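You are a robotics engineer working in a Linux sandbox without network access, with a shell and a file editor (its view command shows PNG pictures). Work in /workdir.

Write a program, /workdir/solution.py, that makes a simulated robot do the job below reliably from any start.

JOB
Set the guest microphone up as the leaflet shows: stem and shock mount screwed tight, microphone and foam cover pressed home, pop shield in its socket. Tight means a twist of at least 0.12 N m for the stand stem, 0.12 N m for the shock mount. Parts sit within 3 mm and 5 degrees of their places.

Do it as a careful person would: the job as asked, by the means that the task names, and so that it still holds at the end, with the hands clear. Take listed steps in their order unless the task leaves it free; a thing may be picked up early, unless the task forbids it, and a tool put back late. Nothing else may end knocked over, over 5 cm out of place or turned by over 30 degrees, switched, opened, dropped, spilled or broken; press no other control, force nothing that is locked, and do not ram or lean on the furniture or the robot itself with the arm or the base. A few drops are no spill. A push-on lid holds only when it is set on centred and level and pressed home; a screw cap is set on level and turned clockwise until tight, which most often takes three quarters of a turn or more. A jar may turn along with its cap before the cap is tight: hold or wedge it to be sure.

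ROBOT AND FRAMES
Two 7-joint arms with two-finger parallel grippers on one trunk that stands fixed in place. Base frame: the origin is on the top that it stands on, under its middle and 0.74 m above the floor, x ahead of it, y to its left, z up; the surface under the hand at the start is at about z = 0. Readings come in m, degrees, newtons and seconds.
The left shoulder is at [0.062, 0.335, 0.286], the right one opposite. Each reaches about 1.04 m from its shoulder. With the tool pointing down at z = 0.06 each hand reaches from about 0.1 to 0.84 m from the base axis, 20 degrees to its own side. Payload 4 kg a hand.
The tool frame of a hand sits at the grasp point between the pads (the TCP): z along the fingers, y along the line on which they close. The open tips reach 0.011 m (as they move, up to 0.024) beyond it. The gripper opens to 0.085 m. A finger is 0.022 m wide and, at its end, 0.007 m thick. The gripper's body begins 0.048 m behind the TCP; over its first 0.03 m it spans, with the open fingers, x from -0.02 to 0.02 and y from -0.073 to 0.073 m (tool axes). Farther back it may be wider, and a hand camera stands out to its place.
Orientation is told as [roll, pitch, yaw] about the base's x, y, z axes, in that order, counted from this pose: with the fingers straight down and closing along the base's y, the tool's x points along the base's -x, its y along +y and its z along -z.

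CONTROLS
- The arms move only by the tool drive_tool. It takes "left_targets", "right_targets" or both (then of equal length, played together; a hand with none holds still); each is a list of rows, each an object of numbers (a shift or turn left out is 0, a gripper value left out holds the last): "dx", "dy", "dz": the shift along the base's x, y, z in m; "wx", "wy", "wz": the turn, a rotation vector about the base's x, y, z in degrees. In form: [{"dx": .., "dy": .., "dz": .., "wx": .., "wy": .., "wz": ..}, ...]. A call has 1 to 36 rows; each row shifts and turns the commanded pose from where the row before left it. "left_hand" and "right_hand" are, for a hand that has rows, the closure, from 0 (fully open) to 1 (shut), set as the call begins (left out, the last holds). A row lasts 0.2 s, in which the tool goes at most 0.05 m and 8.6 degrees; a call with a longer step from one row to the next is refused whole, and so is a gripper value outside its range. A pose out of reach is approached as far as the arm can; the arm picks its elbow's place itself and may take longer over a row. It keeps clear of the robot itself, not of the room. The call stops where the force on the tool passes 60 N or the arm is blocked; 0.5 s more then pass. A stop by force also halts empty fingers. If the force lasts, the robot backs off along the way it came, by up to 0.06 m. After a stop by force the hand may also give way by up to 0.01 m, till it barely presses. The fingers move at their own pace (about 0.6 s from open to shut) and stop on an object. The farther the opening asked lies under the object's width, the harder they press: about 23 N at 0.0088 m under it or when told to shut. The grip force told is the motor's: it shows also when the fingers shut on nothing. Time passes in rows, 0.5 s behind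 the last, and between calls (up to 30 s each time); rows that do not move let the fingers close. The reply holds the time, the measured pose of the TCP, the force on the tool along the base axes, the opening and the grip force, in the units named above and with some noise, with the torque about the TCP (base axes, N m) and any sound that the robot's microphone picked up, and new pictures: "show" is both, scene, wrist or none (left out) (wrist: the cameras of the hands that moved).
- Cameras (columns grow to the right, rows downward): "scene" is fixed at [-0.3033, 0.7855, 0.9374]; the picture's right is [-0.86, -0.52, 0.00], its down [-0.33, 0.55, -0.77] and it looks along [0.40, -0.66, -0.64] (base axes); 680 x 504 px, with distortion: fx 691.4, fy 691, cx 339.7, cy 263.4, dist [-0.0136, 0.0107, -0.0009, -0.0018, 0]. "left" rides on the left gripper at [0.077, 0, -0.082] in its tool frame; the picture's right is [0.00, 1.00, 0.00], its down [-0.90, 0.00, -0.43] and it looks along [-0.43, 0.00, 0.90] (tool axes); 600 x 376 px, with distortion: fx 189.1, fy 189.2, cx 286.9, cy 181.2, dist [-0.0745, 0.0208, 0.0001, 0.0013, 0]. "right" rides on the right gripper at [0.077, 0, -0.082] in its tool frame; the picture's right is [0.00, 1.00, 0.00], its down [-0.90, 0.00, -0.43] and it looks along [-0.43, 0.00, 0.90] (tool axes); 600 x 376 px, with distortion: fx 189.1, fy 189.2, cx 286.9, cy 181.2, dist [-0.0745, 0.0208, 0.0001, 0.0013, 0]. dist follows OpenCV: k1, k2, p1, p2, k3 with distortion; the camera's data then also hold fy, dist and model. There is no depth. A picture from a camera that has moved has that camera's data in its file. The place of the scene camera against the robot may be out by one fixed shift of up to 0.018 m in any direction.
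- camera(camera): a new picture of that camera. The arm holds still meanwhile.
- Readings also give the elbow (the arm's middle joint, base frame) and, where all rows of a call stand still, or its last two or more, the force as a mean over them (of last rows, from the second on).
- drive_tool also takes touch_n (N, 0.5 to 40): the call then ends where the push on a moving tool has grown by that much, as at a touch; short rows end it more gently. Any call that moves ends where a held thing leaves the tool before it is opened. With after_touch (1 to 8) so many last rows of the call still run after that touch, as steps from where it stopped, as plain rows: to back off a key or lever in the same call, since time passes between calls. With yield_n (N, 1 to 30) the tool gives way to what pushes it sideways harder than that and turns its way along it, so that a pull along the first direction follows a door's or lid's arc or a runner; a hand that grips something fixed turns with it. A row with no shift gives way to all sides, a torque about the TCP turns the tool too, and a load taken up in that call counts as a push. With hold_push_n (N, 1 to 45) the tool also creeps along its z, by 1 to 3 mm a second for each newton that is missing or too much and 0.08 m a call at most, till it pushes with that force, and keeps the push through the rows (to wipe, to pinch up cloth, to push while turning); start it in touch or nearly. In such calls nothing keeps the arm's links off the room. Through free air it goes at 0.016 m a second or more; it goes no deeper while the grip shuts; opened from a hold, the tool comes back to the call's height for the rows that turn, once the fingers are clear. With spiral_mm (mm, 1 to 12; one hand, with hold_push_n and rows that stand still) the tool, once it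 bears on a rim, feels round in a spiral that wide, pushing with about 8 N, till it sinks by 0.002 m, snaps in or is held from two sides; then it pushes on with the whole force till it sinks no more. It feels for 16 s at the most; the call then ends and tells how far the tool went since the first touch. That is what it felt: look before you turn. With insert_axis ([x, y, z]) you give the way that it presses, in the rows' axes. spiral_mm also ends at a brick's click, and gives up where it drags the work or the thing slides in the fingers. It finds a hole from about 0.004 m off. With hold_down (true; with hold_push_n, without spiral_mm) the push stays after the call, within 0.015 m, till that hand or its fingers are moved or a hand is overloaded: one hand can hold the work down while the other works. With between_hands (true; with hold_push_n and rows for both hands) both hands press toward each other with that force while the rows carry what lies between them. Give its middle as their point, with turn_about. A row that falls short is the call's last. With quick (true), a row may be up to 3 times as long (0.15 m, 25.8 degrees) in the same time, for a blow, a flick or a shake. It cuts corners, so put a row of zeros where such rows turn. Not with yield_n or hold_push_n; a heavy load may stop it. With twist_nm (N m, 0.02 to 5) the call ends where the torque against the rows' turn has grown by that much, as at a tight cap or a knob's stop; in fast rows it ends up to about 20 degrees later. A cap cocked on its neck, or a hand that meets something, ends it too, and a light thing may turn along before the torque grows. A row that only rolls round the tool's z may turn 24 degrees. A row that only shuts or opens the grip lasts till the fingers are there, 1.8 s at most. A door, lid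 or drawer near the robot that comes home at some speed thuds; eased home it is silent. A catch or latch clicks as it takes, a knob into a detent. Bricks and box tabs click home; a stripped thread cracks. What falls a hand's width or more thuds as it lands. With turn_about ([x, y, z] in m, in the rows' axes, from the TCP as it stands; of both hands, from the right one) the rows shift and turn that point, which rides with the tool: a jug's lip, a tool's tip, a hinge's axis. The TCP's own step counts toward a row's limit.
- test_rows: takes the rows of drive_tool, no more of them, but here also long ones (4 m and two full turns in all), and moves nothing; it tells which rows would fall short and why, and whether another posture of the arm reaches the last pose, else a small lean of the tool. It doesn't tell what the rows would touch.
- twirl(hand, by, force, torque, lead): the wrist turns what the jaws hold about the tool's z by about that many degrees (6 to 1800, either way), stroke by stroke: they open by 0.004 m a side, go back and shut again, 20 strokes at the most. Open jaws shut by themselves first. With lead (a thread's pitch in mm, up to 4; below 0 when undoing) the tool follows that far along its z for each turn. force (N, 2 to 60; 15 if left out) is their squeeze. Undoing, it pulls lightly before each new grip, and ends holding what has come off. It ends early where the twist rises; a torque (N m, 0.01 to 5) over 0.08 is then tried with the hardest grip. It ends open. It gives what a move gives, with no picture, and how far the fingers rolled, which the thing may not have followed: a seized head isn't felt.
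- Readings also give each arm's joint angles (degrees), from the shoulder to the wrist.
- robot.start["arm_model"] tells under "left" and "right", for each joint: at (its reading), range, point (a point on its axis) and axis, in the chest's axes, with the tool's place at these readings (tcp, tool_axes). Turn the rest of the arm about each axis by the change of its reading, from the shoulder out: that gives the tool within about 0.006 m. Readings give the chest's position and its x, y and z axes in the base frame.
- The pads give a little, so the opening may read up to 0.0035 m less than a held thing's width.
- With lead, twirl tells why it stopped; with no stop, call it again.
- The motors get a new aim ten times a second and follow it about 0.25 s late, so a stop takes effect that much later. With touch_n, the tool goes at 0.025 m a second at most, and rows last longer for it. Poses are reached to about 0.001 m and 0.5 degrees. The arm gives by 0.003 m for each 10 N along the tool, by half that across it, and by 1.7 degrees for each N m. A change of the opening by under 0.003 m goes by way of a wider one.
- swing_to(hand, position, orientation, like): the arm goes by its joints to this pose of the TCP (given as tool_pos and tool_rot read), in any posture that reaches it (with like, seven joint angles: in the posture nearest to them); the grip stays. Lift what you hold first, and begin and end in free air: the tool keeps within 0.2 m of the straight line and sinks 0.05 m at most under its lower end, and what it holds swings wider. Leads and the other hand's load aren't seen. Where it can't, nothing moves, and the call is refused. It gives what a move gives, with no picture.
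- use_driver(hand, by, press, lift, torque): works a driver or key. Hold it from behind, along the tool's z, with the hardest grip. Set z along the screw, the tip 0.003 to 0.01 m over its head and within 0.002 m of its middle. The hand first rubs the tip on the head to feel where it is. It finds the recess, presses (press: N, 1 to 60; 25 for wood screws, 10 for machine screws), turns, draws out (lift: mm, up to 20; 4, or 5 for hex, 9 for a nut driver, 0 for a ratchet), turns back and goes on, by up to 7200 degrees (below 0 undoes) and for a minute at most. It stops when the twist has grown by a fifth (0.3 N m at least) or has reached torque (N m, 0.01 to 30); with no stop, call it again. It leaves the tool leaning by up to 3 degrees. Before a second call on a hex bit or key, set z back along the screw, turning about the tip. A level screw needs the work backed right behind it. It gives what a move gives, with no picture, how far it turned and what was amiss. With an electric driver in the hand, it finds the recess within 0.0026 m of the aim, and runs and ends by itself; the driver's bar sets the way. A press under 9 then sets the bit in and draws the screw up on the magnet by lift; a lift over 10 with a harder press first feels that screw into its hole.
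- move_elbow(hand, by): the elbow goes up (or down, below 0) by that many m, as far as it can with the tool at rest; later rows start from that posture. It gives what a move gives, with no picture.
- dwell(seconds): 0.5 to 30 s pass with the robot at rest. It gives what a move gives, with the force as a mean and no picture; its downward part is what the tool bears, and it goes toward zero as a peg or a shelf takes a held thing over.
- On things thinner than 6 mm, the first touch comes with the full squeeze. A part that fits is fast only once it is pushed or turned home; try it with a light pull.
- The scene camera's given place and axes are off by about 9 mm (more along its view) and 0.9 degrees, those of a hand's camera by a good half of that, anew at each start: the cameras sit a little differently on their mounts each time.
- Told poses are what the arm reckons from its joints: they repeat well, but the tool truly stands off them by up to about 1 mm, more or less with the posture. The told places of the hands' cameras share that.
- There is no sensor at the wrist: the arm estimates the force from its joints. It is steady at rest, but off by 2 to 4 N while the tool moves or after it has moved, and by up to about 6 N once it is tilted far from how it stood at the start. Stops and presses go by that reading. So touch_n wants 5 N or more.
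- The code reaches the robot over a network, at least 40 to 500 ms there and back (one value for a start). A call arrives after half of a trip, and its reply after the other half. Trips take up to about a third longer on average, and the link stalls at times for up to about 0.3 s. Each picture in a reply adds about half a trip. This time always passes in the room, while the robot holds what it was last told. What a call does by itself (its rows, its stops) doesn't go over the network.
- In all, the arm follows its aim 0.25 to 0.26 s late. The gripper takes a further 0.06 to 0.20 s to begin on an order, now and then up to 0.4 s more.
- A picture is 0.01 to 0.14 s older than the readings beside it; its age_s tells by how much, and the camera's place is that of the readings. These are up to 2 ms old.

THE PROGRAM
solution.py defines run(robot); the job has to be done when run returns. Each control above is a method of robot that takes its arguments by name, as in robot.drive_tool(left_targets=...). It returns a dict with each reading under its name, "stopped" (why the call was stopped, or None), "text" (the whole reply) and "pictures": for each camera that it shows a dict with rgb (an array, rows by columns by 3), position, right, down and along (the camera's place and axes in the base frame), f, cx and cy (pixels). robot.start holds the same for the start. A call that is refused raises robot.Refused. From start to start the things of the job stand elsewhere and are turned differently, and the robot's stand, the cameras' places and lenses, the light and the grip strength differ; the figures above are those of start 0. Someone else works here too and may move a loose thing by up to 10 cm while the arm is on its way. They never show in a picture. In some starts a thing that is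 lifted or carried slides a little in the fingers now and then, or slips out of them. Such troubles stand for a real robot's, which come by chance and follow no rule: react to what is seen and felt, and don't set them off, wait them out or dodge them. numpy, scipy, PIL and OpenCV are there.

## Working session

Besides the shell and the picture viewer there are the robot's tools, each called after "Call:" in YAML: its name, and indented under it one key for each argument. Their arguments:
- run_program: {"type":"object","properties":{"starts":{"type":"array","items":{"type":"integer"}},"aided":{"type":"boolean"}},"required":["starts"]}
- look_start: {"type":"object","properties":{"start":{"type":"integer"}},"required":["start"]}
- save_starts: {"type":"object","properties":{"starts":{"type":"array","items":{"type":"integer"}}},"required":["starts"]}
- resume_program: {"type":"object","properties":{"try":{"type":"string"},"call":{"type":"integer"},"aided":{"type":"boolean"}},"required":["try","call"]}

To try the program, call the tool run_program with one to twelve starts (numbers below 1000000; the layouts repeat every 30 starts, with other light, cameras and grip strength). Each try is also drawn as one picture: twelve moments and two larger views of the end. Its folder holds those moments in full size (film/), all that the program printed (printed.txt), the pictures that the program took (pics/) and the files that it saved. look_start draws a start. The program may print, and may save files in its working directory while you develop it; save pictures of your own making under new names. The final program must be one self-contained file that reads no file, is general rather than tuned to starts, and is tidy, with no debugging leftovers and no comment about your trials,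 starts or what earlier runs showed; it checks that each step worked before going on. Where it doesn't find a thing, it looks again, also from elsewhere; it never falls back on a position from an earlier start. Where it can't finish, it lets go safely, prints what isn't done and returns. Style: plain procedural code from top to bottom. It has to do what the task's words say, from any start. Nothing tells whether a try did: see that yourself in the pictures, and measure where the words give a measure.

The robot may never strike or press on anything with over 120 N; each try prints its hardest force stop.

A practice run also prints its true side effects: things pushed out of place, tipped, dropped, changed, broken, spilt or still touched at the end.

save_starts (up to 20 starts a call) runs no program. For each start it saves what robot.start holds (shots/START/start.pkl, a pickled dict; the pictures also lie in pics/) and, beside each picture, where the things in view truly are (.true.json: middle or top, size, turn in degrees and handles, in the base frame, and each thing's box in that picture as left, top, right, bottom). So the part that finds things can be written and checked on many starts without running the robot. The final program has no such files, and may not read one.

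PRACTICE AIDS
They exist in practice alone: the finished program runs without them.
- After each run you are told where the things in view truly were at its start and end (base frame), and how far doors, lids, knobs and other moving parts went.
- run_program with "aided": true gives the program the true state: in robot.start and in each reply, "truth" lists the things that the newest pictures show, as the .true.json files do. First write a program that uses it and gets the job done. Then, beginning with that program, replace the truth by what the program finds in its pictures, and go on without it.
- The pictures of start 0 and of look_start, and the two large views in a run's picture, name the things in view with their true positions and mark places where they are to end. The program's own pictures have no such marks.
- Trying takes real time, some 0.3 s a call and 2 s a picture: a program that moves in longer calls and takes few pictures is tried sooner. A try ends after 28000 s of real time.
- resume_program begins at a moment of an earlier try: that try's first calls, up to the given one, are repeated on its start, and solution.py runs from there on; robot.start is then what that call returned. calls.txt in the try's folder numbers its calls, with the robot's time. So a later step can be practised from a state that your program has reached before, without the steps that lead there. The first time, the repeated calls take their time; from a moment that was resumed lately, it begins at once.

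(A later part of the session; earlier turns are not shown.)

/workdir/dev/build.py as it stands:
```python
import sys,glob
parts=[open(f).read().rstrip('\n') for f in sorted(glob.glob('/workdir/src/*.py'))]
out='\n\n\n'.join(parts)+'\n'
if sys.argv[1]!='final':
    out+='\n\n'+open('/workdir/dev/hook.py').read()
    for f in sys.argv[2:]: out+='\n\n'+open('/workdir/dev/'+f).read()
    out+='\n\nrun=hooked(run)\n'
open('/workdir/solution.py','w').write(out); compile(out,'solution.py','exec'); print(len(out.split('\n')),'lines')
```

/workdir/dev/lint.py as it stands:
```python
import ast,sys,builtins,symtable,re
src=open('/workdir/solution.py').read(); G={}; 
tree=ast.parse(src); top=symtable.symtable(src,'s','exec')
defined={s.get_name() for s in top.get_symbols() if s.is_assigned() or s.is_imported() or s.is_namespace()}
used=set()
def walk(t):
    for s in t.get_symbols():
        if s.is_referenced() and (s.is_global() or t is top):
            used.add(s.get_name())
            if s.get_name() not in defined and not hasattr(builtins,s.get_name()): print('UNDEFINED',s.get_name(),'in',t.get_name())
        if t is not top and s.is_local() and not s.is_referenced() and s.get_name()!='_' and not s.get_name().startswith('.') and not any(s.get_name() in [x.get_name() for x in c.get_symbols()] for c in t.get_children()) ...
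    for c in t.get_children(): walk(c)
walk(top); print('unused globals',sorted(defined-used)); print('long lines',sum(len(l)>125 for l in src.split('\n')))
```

```bash
cd /workdir && cat src/70_fitting.py
```

```text
# ---------------------------------------------------------------- fitting a part to the stand

TIGHT = 0.2
PITCH, THREAD = 0.0015, 1440
HOVER = 0.025


def rooms_at_seat(job, grasp, turns):
    """The hand's room, the parts on the stand aside, with its own part on the seat; for some turns about the vertical."""
    seat = seat_of(job, grasp.name)
    obstacles = obstacle_balls(job, grasp.hand, leave_out=[grasp.name] + job.on_stand)
    return {turn: room_to_work(grasp, pose_for(grasp, seat, turn), obstacles) for turn in turns}


def awkwardness(job, grasp, turn):
    """How far a turn at the seat is from the hand as it stands, and from the middle of the wrist's range."""
    pose = pose_for(grasp, seat_of(job, grasp.name), turn)
    return (0.1 * abs(posture(grasp.hand, pose).joints[6]) + 0.05 * abs(wrap(pose[3] - job.aim[grasp.hand][3]))
            + 30 * strain(grasp.hand, pose) + 10 * whim(job))


def fitting_turns(job, grasp, margin=0.0, either_way=True):
    """Turns about the vertical with which the hand can bring its part to the seat, the best first."""
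    if upright_slant(grasp) > 55 or grasp.width != PARTS[grasp.name].width:
        return []
    seat, slim = seat_of(job, grasp.name), grasp.name == "shield"
    rooms = rooms_at_seat(job, grasp, (0, 180)[:1 + either_way] if slim else range(0, 360, 10))
    below = screens_for(job, [name for name in PARTS if name not in job.on_stand])
    turns = [turn for turn in rooms if rooms[turn] > margin + 0.008 * (not slim)
             and room_to_work(grasp, pose_for(grasp, seat, turn), below) > 0]
    return turns if slim else sorted(turns, key=lambda turn: awkwardness(job, grasp, turn) - 1000 * min(rooms[turn], 0.04))


def can_fit(job, grasp, margin=0.0, either_way=True):
    return bool(fitting_turns(job, grasp, margin, either_way))


def strokes(job, grasp):
    """Turns at the seat from which the hand can go on clockwise, each with how far; the best first."""
    rooms = rooms_at_seat(job, grasp, range(0, 360, 10))
    sweeps = {turn: next((sweep for sweep in range(0, 170, 10) if rooms[(turn - sweep) % 360] < 0.016), 170) - 10 for turn in rooms}
    turns = sorted((turn for turn in sweeps if sweeps[turn] >= 40), key=lambda turn: awkwardness(job, grasp, turn) - sweeps[turn])
    return [(turn, sweeps[turn]) for turn in turns]


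def over_seat(job, grasp, turn, height, seat=None):
    """The hand's pose with the lower end of its part at a height over the seat."""
    seat = seat or seat_of(job, grasp.name)
    return raised(pose_for(grasp, seat, turn), height - seat.base[2])


def sighting_poses(job, grasp):
    """Poses beside the seat from which the camera looks down on it past the held part."""
    body, obstacles = body_of(job, grasp.hand), obstacle_balls(job, grasp.hand)
    for turn in fitting_turns(job, grasp)[::1 if grasp.name == "shield" else 3]:
        hover = over_seat(job, grasp, turn, PARTS[grasp.name].rim + 0.03)
        for aside in (0.075, 0.055, 0.035, 0.0):
            pose = hover - [*(aside * tool_axes(hover)[:, 0] * [1, 1, 0]), 0, 0, 0]
            if aside == 0 or room_at(grasp.hand, pose, body, obstacles) > 0.018:
                yield pose
                break


def nearest_turn(job, grasp):
    """The fitting turn that takes the least turning of the hand as it stands."""
    turns = fitting_turns(job, grasp)
    if not turns:
        raise Setback(f"the {grasp.name} cannot be fitted as it is held")
    seat = seat_of(job, grasp.name)
    return min(turns, key=lambda turn: abs(wrap(pose_for(grasp, seat, turn)[3] - job.aim[grasp.hand][3])))


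def line_up(job):
    """Brings the held part just over its seat; measures both, and gives the seat and the hand's turn."""
    grasp, hand, name = job.held, job.held.hand, job.held.name
    felt, socket_known = False, name != "shield"
    for _ in range(6):
        expected = seat_of(job, name)
        foot, first = find_stand(job, hand, sighting_poses(job, grasp))
        if not (socket_known or foot.slot_shows):
            find_socket(job, hand)
            socket_known = True
            continue
        if gap(seat_of(job, name).base, expected.base) > 0.01:
            continue
        fit_held(job, first, felt)
        turn = nearest_turn(job, grasp)
        travel(job, hand, over_seat(job, grasp, turn, PARTS[name].rim + HOVER))
        second = take_view(job, hand)
        if not stand_in(job, second) or gap(job.things["foot"].base, foot.base) > 0.003:
            continue
        set_stand(job, foot if name == "shield" else refine(job, [first, second], "foot", foot, reaches=(2, 1.5)))
        seat = seat_of(job, name)
        if name in ("mic", "foam"):
            below = job.on_stand[-1]
            top = refine(job, [second, first], below, job.things[below], reaches=(3, 1.5))
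            if top.quality > SURE[below] and gap(top.base, seat.base) < 0.003:
                seat.base[:2] = top.base[:2]
        error = feel_depth(job, seat, turn)
        felt = error is not None
        if felt and abs(error) < 0.0035:
            fit_held(job, first, felt)
            return seat, turn
        move(job, hand, raised(job.aim[hand], HOVER), 0.01)
    raise Setback(f"the {name} could not be lined up")


def touch_down(job, depth, push=6):
    """Lowers the hand gently by up to a depth; tells whether its part came to bear on something."""
    pose = job.aim[job.held.hand]
    return bool(drive(job, job.held.hand, straight(pose, raised(pose, -depth), 0.0012), touch_n=push)["stopped"])


def feel_depth(job, seat, turn):
    """Sets the held part lightly on the rim, beside the way in, to learn how deep it sits in the fingers.

    Gives by how much that was misjudged, or None if the rim was not met.
    """
    grasp, hand, part = job.held, job.held.hand, PARTS[job.held.name]
    above = over_seat(job, grasp, turn, part.rim + HOVER, seat)
    above[:3] += 0.0065 * (seat.axes[:, 0] if grasp.name == "shield" else tool_axes(above)[:, 1])
    move(job, hand, above)
    if not touch_down(job, HOVER + 0.01):
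        move(job, hand, above, 0.01)
        return None
    error = part.rim - held_thing(job).base[2]
    grasp.base = grasp.base + error * grasp.axes[:, 2]
    move(job, hand, raised(job.aim[hand], 0.004), 0.005)
    return error


def feel_in(job, seat, turn):
    """Lowers the held part lightly where the way in is likeliest, given the tries that met the rim, until it goes in."""
    grasp, hand, part = job.held, job.held.hand, PARTS[job.held.name]
    centre = over_seat(job, grasp, turn, part.rim + 0.003, seat)
    spots = floor_grid((-0.0068, 0.007), (-0.0068, 0.007), 0.0004).reshape(-1, 3)
    belief = (4 + ((spots @ spin(2, centre[3]) / [0.0017, 0.0013, 1]) ** 2).sum(axis=1)) ** -3
    catches = np.exp(-(cdist(spots, spots) / 0.0013) ** 4)
    for _ in range(20):
        settle(job, hand, centre + [*spots[(catches @ belief).argmax()], 0, 0, 0])
        touch_down(job, part.rim - part.bite + 0.0065)
        landing = held_thing(job).base
        if landing[2] < part.bite and grasp.name in SCREWED:
            fit_held(job, take_view(job, hand))
        if held_thing(job).base[2] < part.bite:
            job.on_stand.append(grasp.name)
            return
        if not part.bite < landing[2] < part.rim + 0.0025:
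            raise Setback(f"the {grasp.name} has moved in the fingers")
        belief *= 1 - 0.9 * catches[cdist([(landing - seat.base) * [1, 1, 0]], spots).argmin()]
        move(job, hand, raised(job.aim[hand], centre[2] - job.aim[hand][2]), 0.005)
    raise Setback(f"the {grasp.name} did not go in")


def press_home(job):
    """Pushes the held part down until it snaps in or stands firm, and lets go. Tells whether it snapped."""
    grasp, hand, part = job.held, job.held.hand, PARTS[job.held.name]
    deepest = job.aim[hand][2] - held_thing(job).base[2] + part.seat - (0.006 if grasp.name == "shield" else 0.014)
    job.heard = ""
    for push in (7, 11) if grasp.name == "shield" else (12, 18, 26):
        touch_down(job, job.aim[hand][2] - deepest, push)
        if held_thing(job).base[2] < part.seat + 0.002 and (grasp.name == "shield" or "snap" in job.heard):
            break
    let_go(job, seat_of(job, grasp.name))
    return "snap" in job.heard


def hover_over(job, name):
    """Brings a hand just over a part on the stand; gives its grasp, turn and stroke, and the part's height."""
    def approach(hand):
        grasp = top_grasp(hand, name)
        ways = strokes(job, grasp) if name in SCREWED else [(turn, 0) for turn in fitting_turns(job, grasp)]
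        if not ways:
            raise Setback(f"the {name} is out of reach")
        if hand != job.busy:
            find_stand(job, hand, viewpoints(job, hand, "foot"))
        set_fingers(job, hand, grasp.width + PLAY)
        travel(job, hand, backed_off(over_seat(job, grasp, ways[0][0], PARTS[name].rim), clearing(grasp)))
        return grasp, *ways[0]

    for _ in range(3):
        expected = job.things["foot"]
        grasp, turn, sweep = first_that_works(approach, sorted(SIDE, key=lambda hand: hand != job.busy))
        height = seen_height(job, grasp.hand, name)
        if gap(job.things["foot"].base, expected.base) < 0.005:
            return grasp, turn, sweep, height
    raise Setback("the stand keeps moving")


def screw_tight(job, name):
    """Turns the part that sits on its stud clockwise, in strokes that keep clear of everything, until it is tight.

    A part that gets tight before the thread's end has gone on askew, and is turned back.
    """
    grasp, turn, sweep, _ = hover_over(job, name)
    stops = 0
    try:
        for _ in range(2200 // sweep + 2):
            stops = stops + 1 if stroke(job, grasp, turn, sweep) else 0
            if stops >= 2 and job.turned > 0.85 * THREAD:
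                return
            if stops >= 3:
                for _ in range(int(job.turned / sweep) + 2):
                    stroke(job, grasp, turn - sweep, -sweep)
                raise Setback(f"the {name} went on askew")
        raise Setback(f"the {name} does not get tight")
    finally:
        draw_back(job, grasp)


def stroke(job, grasp, turn, by):
    """Takes a new grip at a turn and turns the part on its stud by so much; tells whether that met the torque."""
    hand = grasp.hand
    start = over_seat(job, grasp, turn, PARTS[grasp.name].seat + max(THREAD - job.turned, 0) / 360 * PITCH)
    if opening_of(job, hand) < grasp.width + 0.005:
        set_fingers(job, hand, grasp.width + PLAY)
    roll_back(job, hand, start[3])
    move(job, hand, start, 0.015)
    reply = command(job, "twirl", hand=hand, by=by, force=20, torque=TIGHT if by > 0 else 2 * TIGHT,
                    lead=float(np.copysign(1000 * PITCH, by)))
    job.turned = max(job.turned + np.copysign(reply["fingers rolled"], by), 0)
    return "torque asked for" in (reply["stopped"] or "")


def roll_back(job, hand, yaw):
    """Turns the upright hand about its own axis to a yaw."""
    turn = wrap(yaw - job.aim[hand][3])
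    follow(job, hand, list(np.linspace(job.aim[hand], job.aim[hand] + [0, 0, 0, turn, 0, 0], int(abs(turn) / 14) + 2)))


def grip_again(job, name):
    """Takes hold again of a part that is on the stand but not yet home."""
    grasp, turn, _, height = hover_over(job, name)
    settle(job, grasp.hand, over_seat(job, grasp, turn, height))
    set_fingers(job, grasp.hand, 0)
    job.held = grasp
    del job.things[name]


def seen_height(job, hand, name):
    """The height of the lower end of a part on the stand, as the hand sees it; a part that is gone is loose again."""
    view = take_view(job, hand)
    if not stand_in(job, view):
        raise Setback("the stand is not where it was")
    seat, part = seat_of(job, name), PARTS[name]
    freedom = (0.0005, 0.0005, 0.004, 0, 0, 0) if name != "shield" else (0.001, 0.001, 0.004, 1, 1, 2)
    fits = [fit_outline([view], name, SimpleNamespace(base=seat.base + rise * UP, axes=seat.axes), freedom, np.zeros((0, 4)))
            for rise in np.arange(0, part.rim - part.seat + 0.002, 0.005)]
    fit = max(fits, key=lambda fit: fit.match[0] - 2 * abs(fit.base[2] - seat.base[2]))
    if quality_of(view, view.clear, name, fit) < 0.27:
        job.on_stand.remove(name)
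        job.things[name] = thing_at(seat.base * [1, 1, 0])
        raise Setback(f"the {name} is not on the stand")
    return fit.base[2]


def install(job, name):
    """One go at a step of the leaflet, from wherever the last go left it."""
    if name not in job.on_stand:
        job.turned = 0
        fetch(job, name)
        feel_in(job, *line_up(job))
        if name in SCREWED:
            let_go(job, seat_of(job, name))
    elif name not in SCREWED:
        grip_again(job, name)
    if name in SCREWED:
        screw_tight(job, name)
    else:
        tolerance = 0.006 if press_home(job) else 0.003
        if seen_height(job, job.busy, name) > PARTS[name].seat + tolerance:
            raise Setback(f"the {name} is not home")


def regain_footing(job, slipped):
    """After a setback: notes where a part that has left the fingers is to be sought, and gets the hand clear."""
    grasp = job.held
    if grasp and grasp.name in job.on_stand:
        let_go(job, seat_of(job, grasp.name))
    elif slipped:
        job.things[grasp.name] = thing_at(middle_of(grasp.name, held_thing(job)) * [1, 1, 0])
        job.held = None
        set_fingers(job, grasp.hand, grasp.width + PLAY)
    if grasp and room_at(grasp.hand, job.aim[grasp.hand], body_of(job, grasp.hand), obstacle_balls(job, grasp.hand)) < 0.015:
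        move(job, grasp.hand, raised(job.aim[grasp.hand], 0.02), 0.01)


def lower_and_release(job):
    """Lets the held part down where it is, until it rests on something, and opens the hand."""
    grasp, pose = job.held, job.aim[job.held.hand]
    drive(job, grasp.hand, straight(pose, raised(pose, -lowest(body_of(job, grasp.hand), pose)), 0.004), touch_n=5)
    let_go(job, held_thing(job))


def clear_away(job):
    """Sets down what is still held and takes the hand up, away from the work."""
    for release in (set_down, lower_and_release):
        try:
            if job.held:
                release(job)
        except Slip:
            job.held = None
        except Setback:
            continue
    with contextlib.suppress(Setback, Slip):
        if job.busy:
            travel(job, job.busy, park_poses(job.busy)[0])


def new_job(robot):
    """All that the program knows about the robot and the table."""
    job = SimpleNamespace(robot=robot, now=robot.start, heard="", busy=None, waiting=None, parked=set(), held=None,
                          berths={hand: [] for hand in SIDE}, corrections={}, table_shades={},
                          table=None, wood=None, leaflet=None, boards=np.zeros((0, 4)), wall=np.zeros((0, 4)),
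                          things={}, ruled_out={}, shield_front=heading(0), on_stand=[], turned=0,
                          setbacks=0, random=np.random.default_rng(0))
    job.aim = {hand: where(job, hand) for hand in SIDE}
    return job


def run(robot):
    job = new_job(robot)
    to_do = list(PARTS)[1:]
    try:
        unfold(job)
        take_stock(job)
        while to_do:
            try:
                install(job, to_do[0])
                to_do, job.setbacks, job.berths = to_do[1:], 0, {hand: [] for hand in SIDE}
            except (Setback, Slip) as setback:
                job.setbacks += 1
                with contextlib.suppress(Setback, Slip):
                    regain_footing(job, isinstance(setback, Slip))
                if job.setbacks == 14:
                    raise
    except (Setback, Slip) as setback:
        print(f"Not done: {', '.join(to_do)} ({setback}).")
    clear_away(job)
```

```bash
cd /workdir && cp solution.py /tmp/solution_025.py && python dev/build.py final && python dev/lint.py | grep -v 'unused local'; cat dev/par.sh; cat dev/fake.py; cat dev/trace.py
```

```text
2052 lines
unused globals ['run']
long lines 12
#!/bin/bash
# par.sh script args... : split args over two processes
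export OMP_NUM_THREADS=1 OPENBLAS_NUM_THREADS=1; s=$1; shift; A=(); B=(); k=0
for x in "$@"; do if ((k++%2)); then B+=($x); else A+=($x); fi; done
cd /workdir/dev; timeout ${T:-560} python $s "${A[@]}" > /tmp/a.txt 2>&1 & timeout ${T:-560} python $s "${B[@]}" > /tmp/b.txt 2>&1; wait; cat /tmp/a.txt /tmp/b.txt
# kinematic stand-in for planning tests: perception is replaced by the true state
import pickle,sys,glob,json,time,copy,numpy as np
sys.path.insert(0,'/workdir/dev'); import data
from types import SimpleNamespace as NS
from scipy.spatial.transform import Rotation
G={}; data.src(G); g=NS(**G)
def stock(s):
    return pickle.load(open('/workdir/dev/stocks.pkl','rb'))[s]
class Fake:
    class Refused(Exception): pass
    def __init__(s,world):
        s.world=world; s.pose={h:np.array([0.28,0.17*k,0.4,0,0,0.]) for h,k in g.SIDE.items()}; s.open={h:0.0852 for h in g.SIDE}; s.held=None; s.t=0; s.drop=None; s.turned={}; s.events=[]; s.minroom=(1,None)
        s.start=s.reply()
    def reply(s,**k):
        r=dict(stopped=None,text='',time=s.t)
        for h,p in s.pose.items():
            a=G['posture'](h,p); s.last=getattr(s,'last',{}); a=a or s.last.get(h); s.last[h]=a
            r[h+'_tool_pos']=p[:3].tolist(); r[h+'_tool_rot']=Rotation.from_matrix(g.tool_axes(p)@g.FINGERS_DOWN).as_euler('xyz',degrees=True).tolist()
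            r[h+'_opening']=s.open[h]; r[h+'_elbow']=a.elbow.tolist(); r[h+'_joint angles']=a.joints; r[h+'_contact_force']=[0,0,0]
        r.update(k); return r
    def test_rows(s,**k): return dict(text='')
    def move_elbow(s,**k): return s.reply()
    def swing_to(s,hand,position,orientation,like):
        s.pose[hand]=g.pose_of(position,Rotation.from_euler('xyz',orientation,degrees=True).as_matrix()@g.FINGERS_DOWN); s.t+=3; return s.reply()
    def twirl(s,hand,by,**k):
        n=s.near(hand); s.t+=9; done=min(by,1440-s.turned.get(n,0)); s.turned[n]=s.turned.get(n,0)+done; s.pose[hand][3]=g.wrap(s.pose[hand][3]-done)
        s.world[n].base[2]=g.PARTS[n].seat+0.006*(1-s.turned[n]/1440)
        return s.reply(stopped='torque asked for' if done<by else None,**{'fingers rolled':done})
    def near(s,h):
        best=None
        for n,t in s.world.items():
            if n=='foot': continue
            loc=(s.pose[h][:3]-t.base)@t.axes
            if np.hypot(*loc[:2])<0.022 and 0.02<loc[2]<g.length_of(n): best=n
        return best
    def drive_tool(s,touch_n=None,show=None,**k):
        heard=''
        for h in g.SIDE:
            if h+'_hand' in k:
                o=0.0852*(1-k[h+'_hand']); n=s.near(h) if not s.held or s.held.hand!=h else s.held.name
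                if n:
                    z=((s.pose[h][:3]-s.world[n].base)@s.world[n].axes)[2]; w=g.PARTS[n].width if n!='shield' or z>0.16 else 0.0166 if z<0.07 else 0.006
                    if o<w: o=w; s.held=G['grasp_of'](h,n,s.world[n],s.pose[h],w); s.travelled=0
                    elif s.held and s.held.hand==h: s.held=None
                s.open[h]=o; s.t+=0.6
            for r in k.get(h+'_targets',[]):
                v=[r.get(x,0) for x in('dx','dy','dz','wx','wy','wz')]; p=s.pose[h]; s.t+=0.2
                assert np.linalg.norm(v[:3])<=0.05 and (np.linalg.norm(v[3:])<=8.6 or (np.linalg.norm(v[3:])<=24 and np.linalg.norm(v[:3])<1e-9)),v
                p=s.pose[h]=g.pose_of(p[:3]+v[:3],Rotation.from_rotvec(v[3:],degrees=True).as_matrix()@g.tool_axes(p))
                if s.held and s.held.hand==h:
                    n=s.held.name; t=s.world[n]=NS(base=p[:3]+g.tool_axes(p)@s.held.base,axes=g.tool_axes(p)@s.held.axes); s.travelled+=np.hypot(*v[:2])
                    if s.drop and s.drop(s,n): s.held=None; s.open[h]=0; return s.reply(stopped='the held thing left the tool')
                    if touch_n and g.stands(t) and g.gap(t.base,s.world['foot'].base)<0.07 and t.base[2]<g.PARTS[n].seat:
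                        s.pose[h][2]+=g.PARTS[n].seat-t.base[2]; t.base[2]=g.PARTS[n].seat; return s.reply(stopped='force changed',heard='snap')
        s.t+=0.7; return s.reply()
def simulate(layout,drop=None,verbose=False,done=(),edit=None,skip=()):
    S=copy.deepcopy(stock(layout)); world=S['world']
    if edit: edit(world,S)
    R=Fake(world); R.drop=drop; R.S=S; J=[]
    def cp(t,q=1.0): return NS(base=t.base.copy(),axes=t.axes.copy(),quality=q,match=[1.0],slot_shows=True)
    def take_stock(job):
        J.append(job); job.table=S['table']; job.wood=S['wood']; job.leaflet=S['leaflet']; job.wall=S['wall']; job.things={n:cp(t) for n,t in world.items()}; G['map_boards'](job)
        for n in done: job.on_stand.append(n); job.things[n]=G['seat_of'](job,n); world[n]=cp(job.things[n])
        if 'after' in S: S['after'](job,world)
        R.job=job
    def take_view(job,hand): R.t+=1; return NS(hand=hand,tool=G['where'](job,hand))
    def recognise(job,view,name,near): return cp(world[name]) if g.gap(g.middle_of(name,world[name]),near)<0.16 else None
    def guess_place(job,views,name): job.things[name]=cp(world[name]); return True
    def stand_in(job,view): G['set_stand'](job,cp(world['foot'])); return True
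    G.update(take_stock=take_stock,take_view=take_view,recognise=recognise,guess_place=guess_place,stand_in=stand_in,fit_held=lambda job,v,felt=0:None,feel_depth=lambda job,seat,turn:0.0,fit_outline=lambda v,name,thing,*a:cp(world[name]),
             refine=lambda job,v,name,thing,**k:cp(world[name]),seen_height=lambda job,h,n:world[n].base[2],unfold=lambda job:None)
    if 'orig' not in G:
        G['orig']={n:G[n] for n in 'install take set_down hand_over travel line_up look_at fetch'.split()}
    def wrap(n):
        def f(job,*a,**k):
            if n=='install' and a[0] in list(done)+list(skip): return
            if time.process_time()-t0>60: raise TimeoutError
            if n in('take','set_down','hand_over'): R.events.append(n[0]+(':'+a[0] if n=='take' else ''))
            try:
                r=G['orig'][n](job,*a,**k)
                if n=='take': R.events[-1]+=f"{job.held.hand[0].upper()}{g.slant_of(R.pose[job.held.hand]):.0f}"
                return r
            except (G['Setback'],G['Slip']) as e:
                if not getattr(e,'told',0):
                    R.events.append(f'!{n}:{str(e)[:22]}'); e.told=1
                    if verbose: verbose(n,job,a,e)
                raise
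        return f
    for n in G['orig']: G[n]=wrap(n)
    out=[]; G['print']=lambda *a:out.append(a[0]); t0=time.process_time()
    try: G['run'](R)
    except TimeoutError: out.append('TIMEOUT')
    R.out=out; R.cpu=time.process_time()-t0; return R
def squeeze(ev):
    o=[]
    for e in ev:
        if o and o[-1][0]==e: o[-1][1]+=1
        else: o.append([e,1])
    return ' '.join(e+(f'x{k}' if k>1 else '') for e,k in o)
if __name__=='__main__':
    for s in (map(int,sys.argv[1:]) if sys.argv[1:] else range(30)):
        R=simulate(s); print(s,f't{R.t:.0f} cpu{R.cpu:.0f}',squeeze(R.events)[:330],*R.out,flush=True)
# ---- dev trace
_take=take_view
def _plain(t): return dict(base=np.array(t.base),axes=np.array(t.axes))
def take_view(job,hand):
    v=_take(job,hand); d=dict(vars(v)); d['lens']=dict(vars(v.lens)); d['rgb']=cv2.imencode('.png',v.rgb)[1]; d['call']=job.robot.n
    d['truth']=json.loads(json.dumps(TRUTH)); d['held']=dict(vars(job.held)) if job.held else None
    d={k:x for k,x in d.items() if k in ('hand','rgb','lens','tool','told_place','told_axes','robot','call','truth','held')}; d['opening']=opening_of(job,hand)
    d['things']={n:_plain(t) for n,t in job.things.items()}; d['on_stand']=list(job.on_stand); d['corrections']=dict(job.corrections); d['shades']=dict(job.table_shades)
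    d['leaflet']=_plain(job.leaflet) if job.leaflet else None; d['tag']=STACK[-1] if STACK else ''
    with open('views.pkl','ab') as f: pickle.dump(d,f)
    return v
STACK=[]
def _true(n):
    t=TRUTH.get(FULL[n]); return f" TRUE {t['centre']} y{t['yaw']} t{t['tilt']} z{t['foot_top_z'][0]}".replace(', ',',') if t else ''
def _show(n,t):
    if t is None: return 'None'
    m=middle_of(n,t)+(0.0025*t.axes[:,0] if n=='foot' else 0); tilt=np.degrees(np.arccos(np.clip(t.axes[2,2],-1,1)))
    return f"mid{np.round(m,4).tolist()} z{t.base[2]:.4f} y{bearing(t.axes[:,0] if tilt<30 else t.axes[:,2]):.1f} t{tilt:.1f} q{getattr(t,'quality',-1):.2f}".replace(', ',',')+_true(n)
def _held(job):
    h=job.held
    return f"held {h.name} base{np.round(h.base,4).tolist()} axis{np.round(h.axes[:,2],3).tolist()} ".replace(', ',',')+_show(h.name,held_thing(job)) if h else 'empty'
def _wrap(fn,after=None,enter=True):
    f=globals()[fn]
    def g(*a,**k):
        names=[x for x in a if isinstance(x,str)]
        if enter: log('>'*(len(STACK)+1),fn,*names)
        STACK.append(fn); t0=_time.process_time()
        try: r=f(*a,**k)
        except (Setback,Slip) as e:
            if not getattr(e,'told',0): log('!! SETBACK in',fn,*names,':',e); e.told=1
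            raise
        finally: STACK.pop()
        if after: log('  =',fn,*names,after(r,*a),f'cpu{_time.process_time()-t0:.1f}')
        return r
    globals()[fn]=g
def _stock(r,job):
    pickle.dump({k:v for k,v in vars(job).items() if k not in('robot','now')},open('stock.pkl','wb'))
    return ''.join('\n      '+n+' '+_show(n,t) for n,t in job.things.items())
_wrap('take_stock',_stock); _wrap('calibrate',lambda r,job,hand,g:np.round(job.corrections[hand],4).tolist())
_wrap('fit_camera',lambda r,*a:(np.round(r[0],4).tolist(),round(r[1],2)),False)
_wrap('recognise',lambda r,job,v,n,near:_show(n,r),False)
_wrap('stand_in',lambda r,job,v:f"{r} "+_show('foot',job.things['foot']),False)
_wrap('fit_held',lambda r,job,*a:_held(job),False); _wrap('feel_depth',lambda r,job,*a:f"{r if r is None else round(r,4)} "+_held(job),False)
_wrap('guess_place',lambda r,job,v,n:_show(n,job.things.get(n)),False)
_wrap('seen_height',lambda r,job,h,n:f"{r:.4f} seat {PARTS[n].seat}"+_true(n),False)
_wrap('take',lambda r,job,n,v:_held(job)); _wrap('line_up',lambda r,job:_show(job.held.name,r[0])+f' turn {r[1]}')
for _n in 'survey locate hand_over install fetch set_down feel_in press_home screw_tight hover_over grip_again regain_footing clear_away'.split(): _wrap(_n)
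_wrap('travel',None,False); _wrap('find_stand',None,False)
```

```bash
cd /workdir && dev/par.sh fake.py $(seq 0 29) | cut -c1-200
```

```text
0 t586 cpu3 t:stemR0 t:mountR0 t:micL15 t:foamL15 t:shieldR0
2 t497 cpu3 t:stemR0 t:mountR0 t:micR0 t:foamR0 t:shieldR0
4 t611 cpu3 t:stemL0 t:mountR0 t:micR0 t:foamL0 t:shieldR0
6 t515 cpu3 t:stemR0 t:mountR15 t:micR61 t:foamR0 t:shieldR0
8 t567 cpu3 t:stemR0 t:mountR0 t:micL15 t:foamL0 t:shieldR0
10 t541 cpu3 t:stemL0 t:mountR0 t:micR0 t:foamR0 t:shieldL0
12 t542 cpu3 t:stemR0 t:mountR15 t:micL0 t:foamL0 t:shieldL0
14 t570 cpu3 t:stemR15 t:mountR0 t:micL0 t:foamL0 t:shieldR0
16 t631 cpu3 t:stemR15 t:mountL0 t:micR0 t:foamL0 t:shieldR0
18 t595 cpu3 t:stemR0 t:mountR0 t:micL30 t:foamL0 t:shieldR0
20 t603 cpu3 t:stemL0 t:mountR15 t:micL30 t:foamL0 t:shieldR0
22 t584 cpu3 t:stemL0 t:mountR0 t:micR0 t:foamR0 t:shieldL15
24 t615 cpu2 t:stemL0 t:mountR0 t:micR0 t:foamL0 t:shieldR0
26 t658 cpu4 t:stemR15 s t:stemR45 t:mountR15 s t:mountR45 t:micR0 t:foamL15 t:shieldR0
28 t562 cpu3 t:stemR0 t:mountL15 t:micL0 t:foamL0 t:shieldL0
1 t578 cpu2 t:stemR0 t:mountR0 t:micL15 t:foamR0 t:shieldR0
3 t551 cpu3 t:stemR0 t:mountR0 t:micL15 t:foamL0 t:shieldR0
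5 t564 cpu3 t:stemR45 t:mountR15 t:micR30 t:foamR0 t:shieldR0
7 t543 cpu3 t:stemL15 t:mountL0 t:micL15 t:foamL0 t:shieldR0
9 t740 cpu4 t:stemL15 t:mountL30 t:micR0 t:foamR0 t:shieldL30
11 t556 cpu3 t:stemR0 t:mountR0 t:micL47 t:foamL0 t:shieldR0
13 t545 cpu3 t:stemL0 t:mountL0 t:micL15 t:foamR0 t:shieldR0
15 t709 cpu2 t:stemL15 t:mountL15 t:micL15 t:foamR15 t:shieldL0
17 t584 cpu3 t:stemR15 t:mountL0 t:micL0 t:foamL15 t:shieldR0
19 t517 cpu3 t:stemL0 t:mountL0 t:micL0 t:foamL15 t:shieldR0
21 t562 cpu3 t:stemR0 t:mountR0 t:micL15 t:foamR0 t:shieldR0
23 t600 cpu3 t:stemR0 t:mountL45 t:micL0 t:foamR0 t:shieldR0
25 t589 cpu3 t:stemL0 t:mountL0 t:micR0 t:foamL0 t:shieldR0
27 t576 cpu3 t:stemL0 t:mountR15 t:micL0 t:foamL15 t:shieldL0
29 t557 cpu3 t:stemR0 t:mountR0 t:micL15 t:foamL0 t:shieldR0
```

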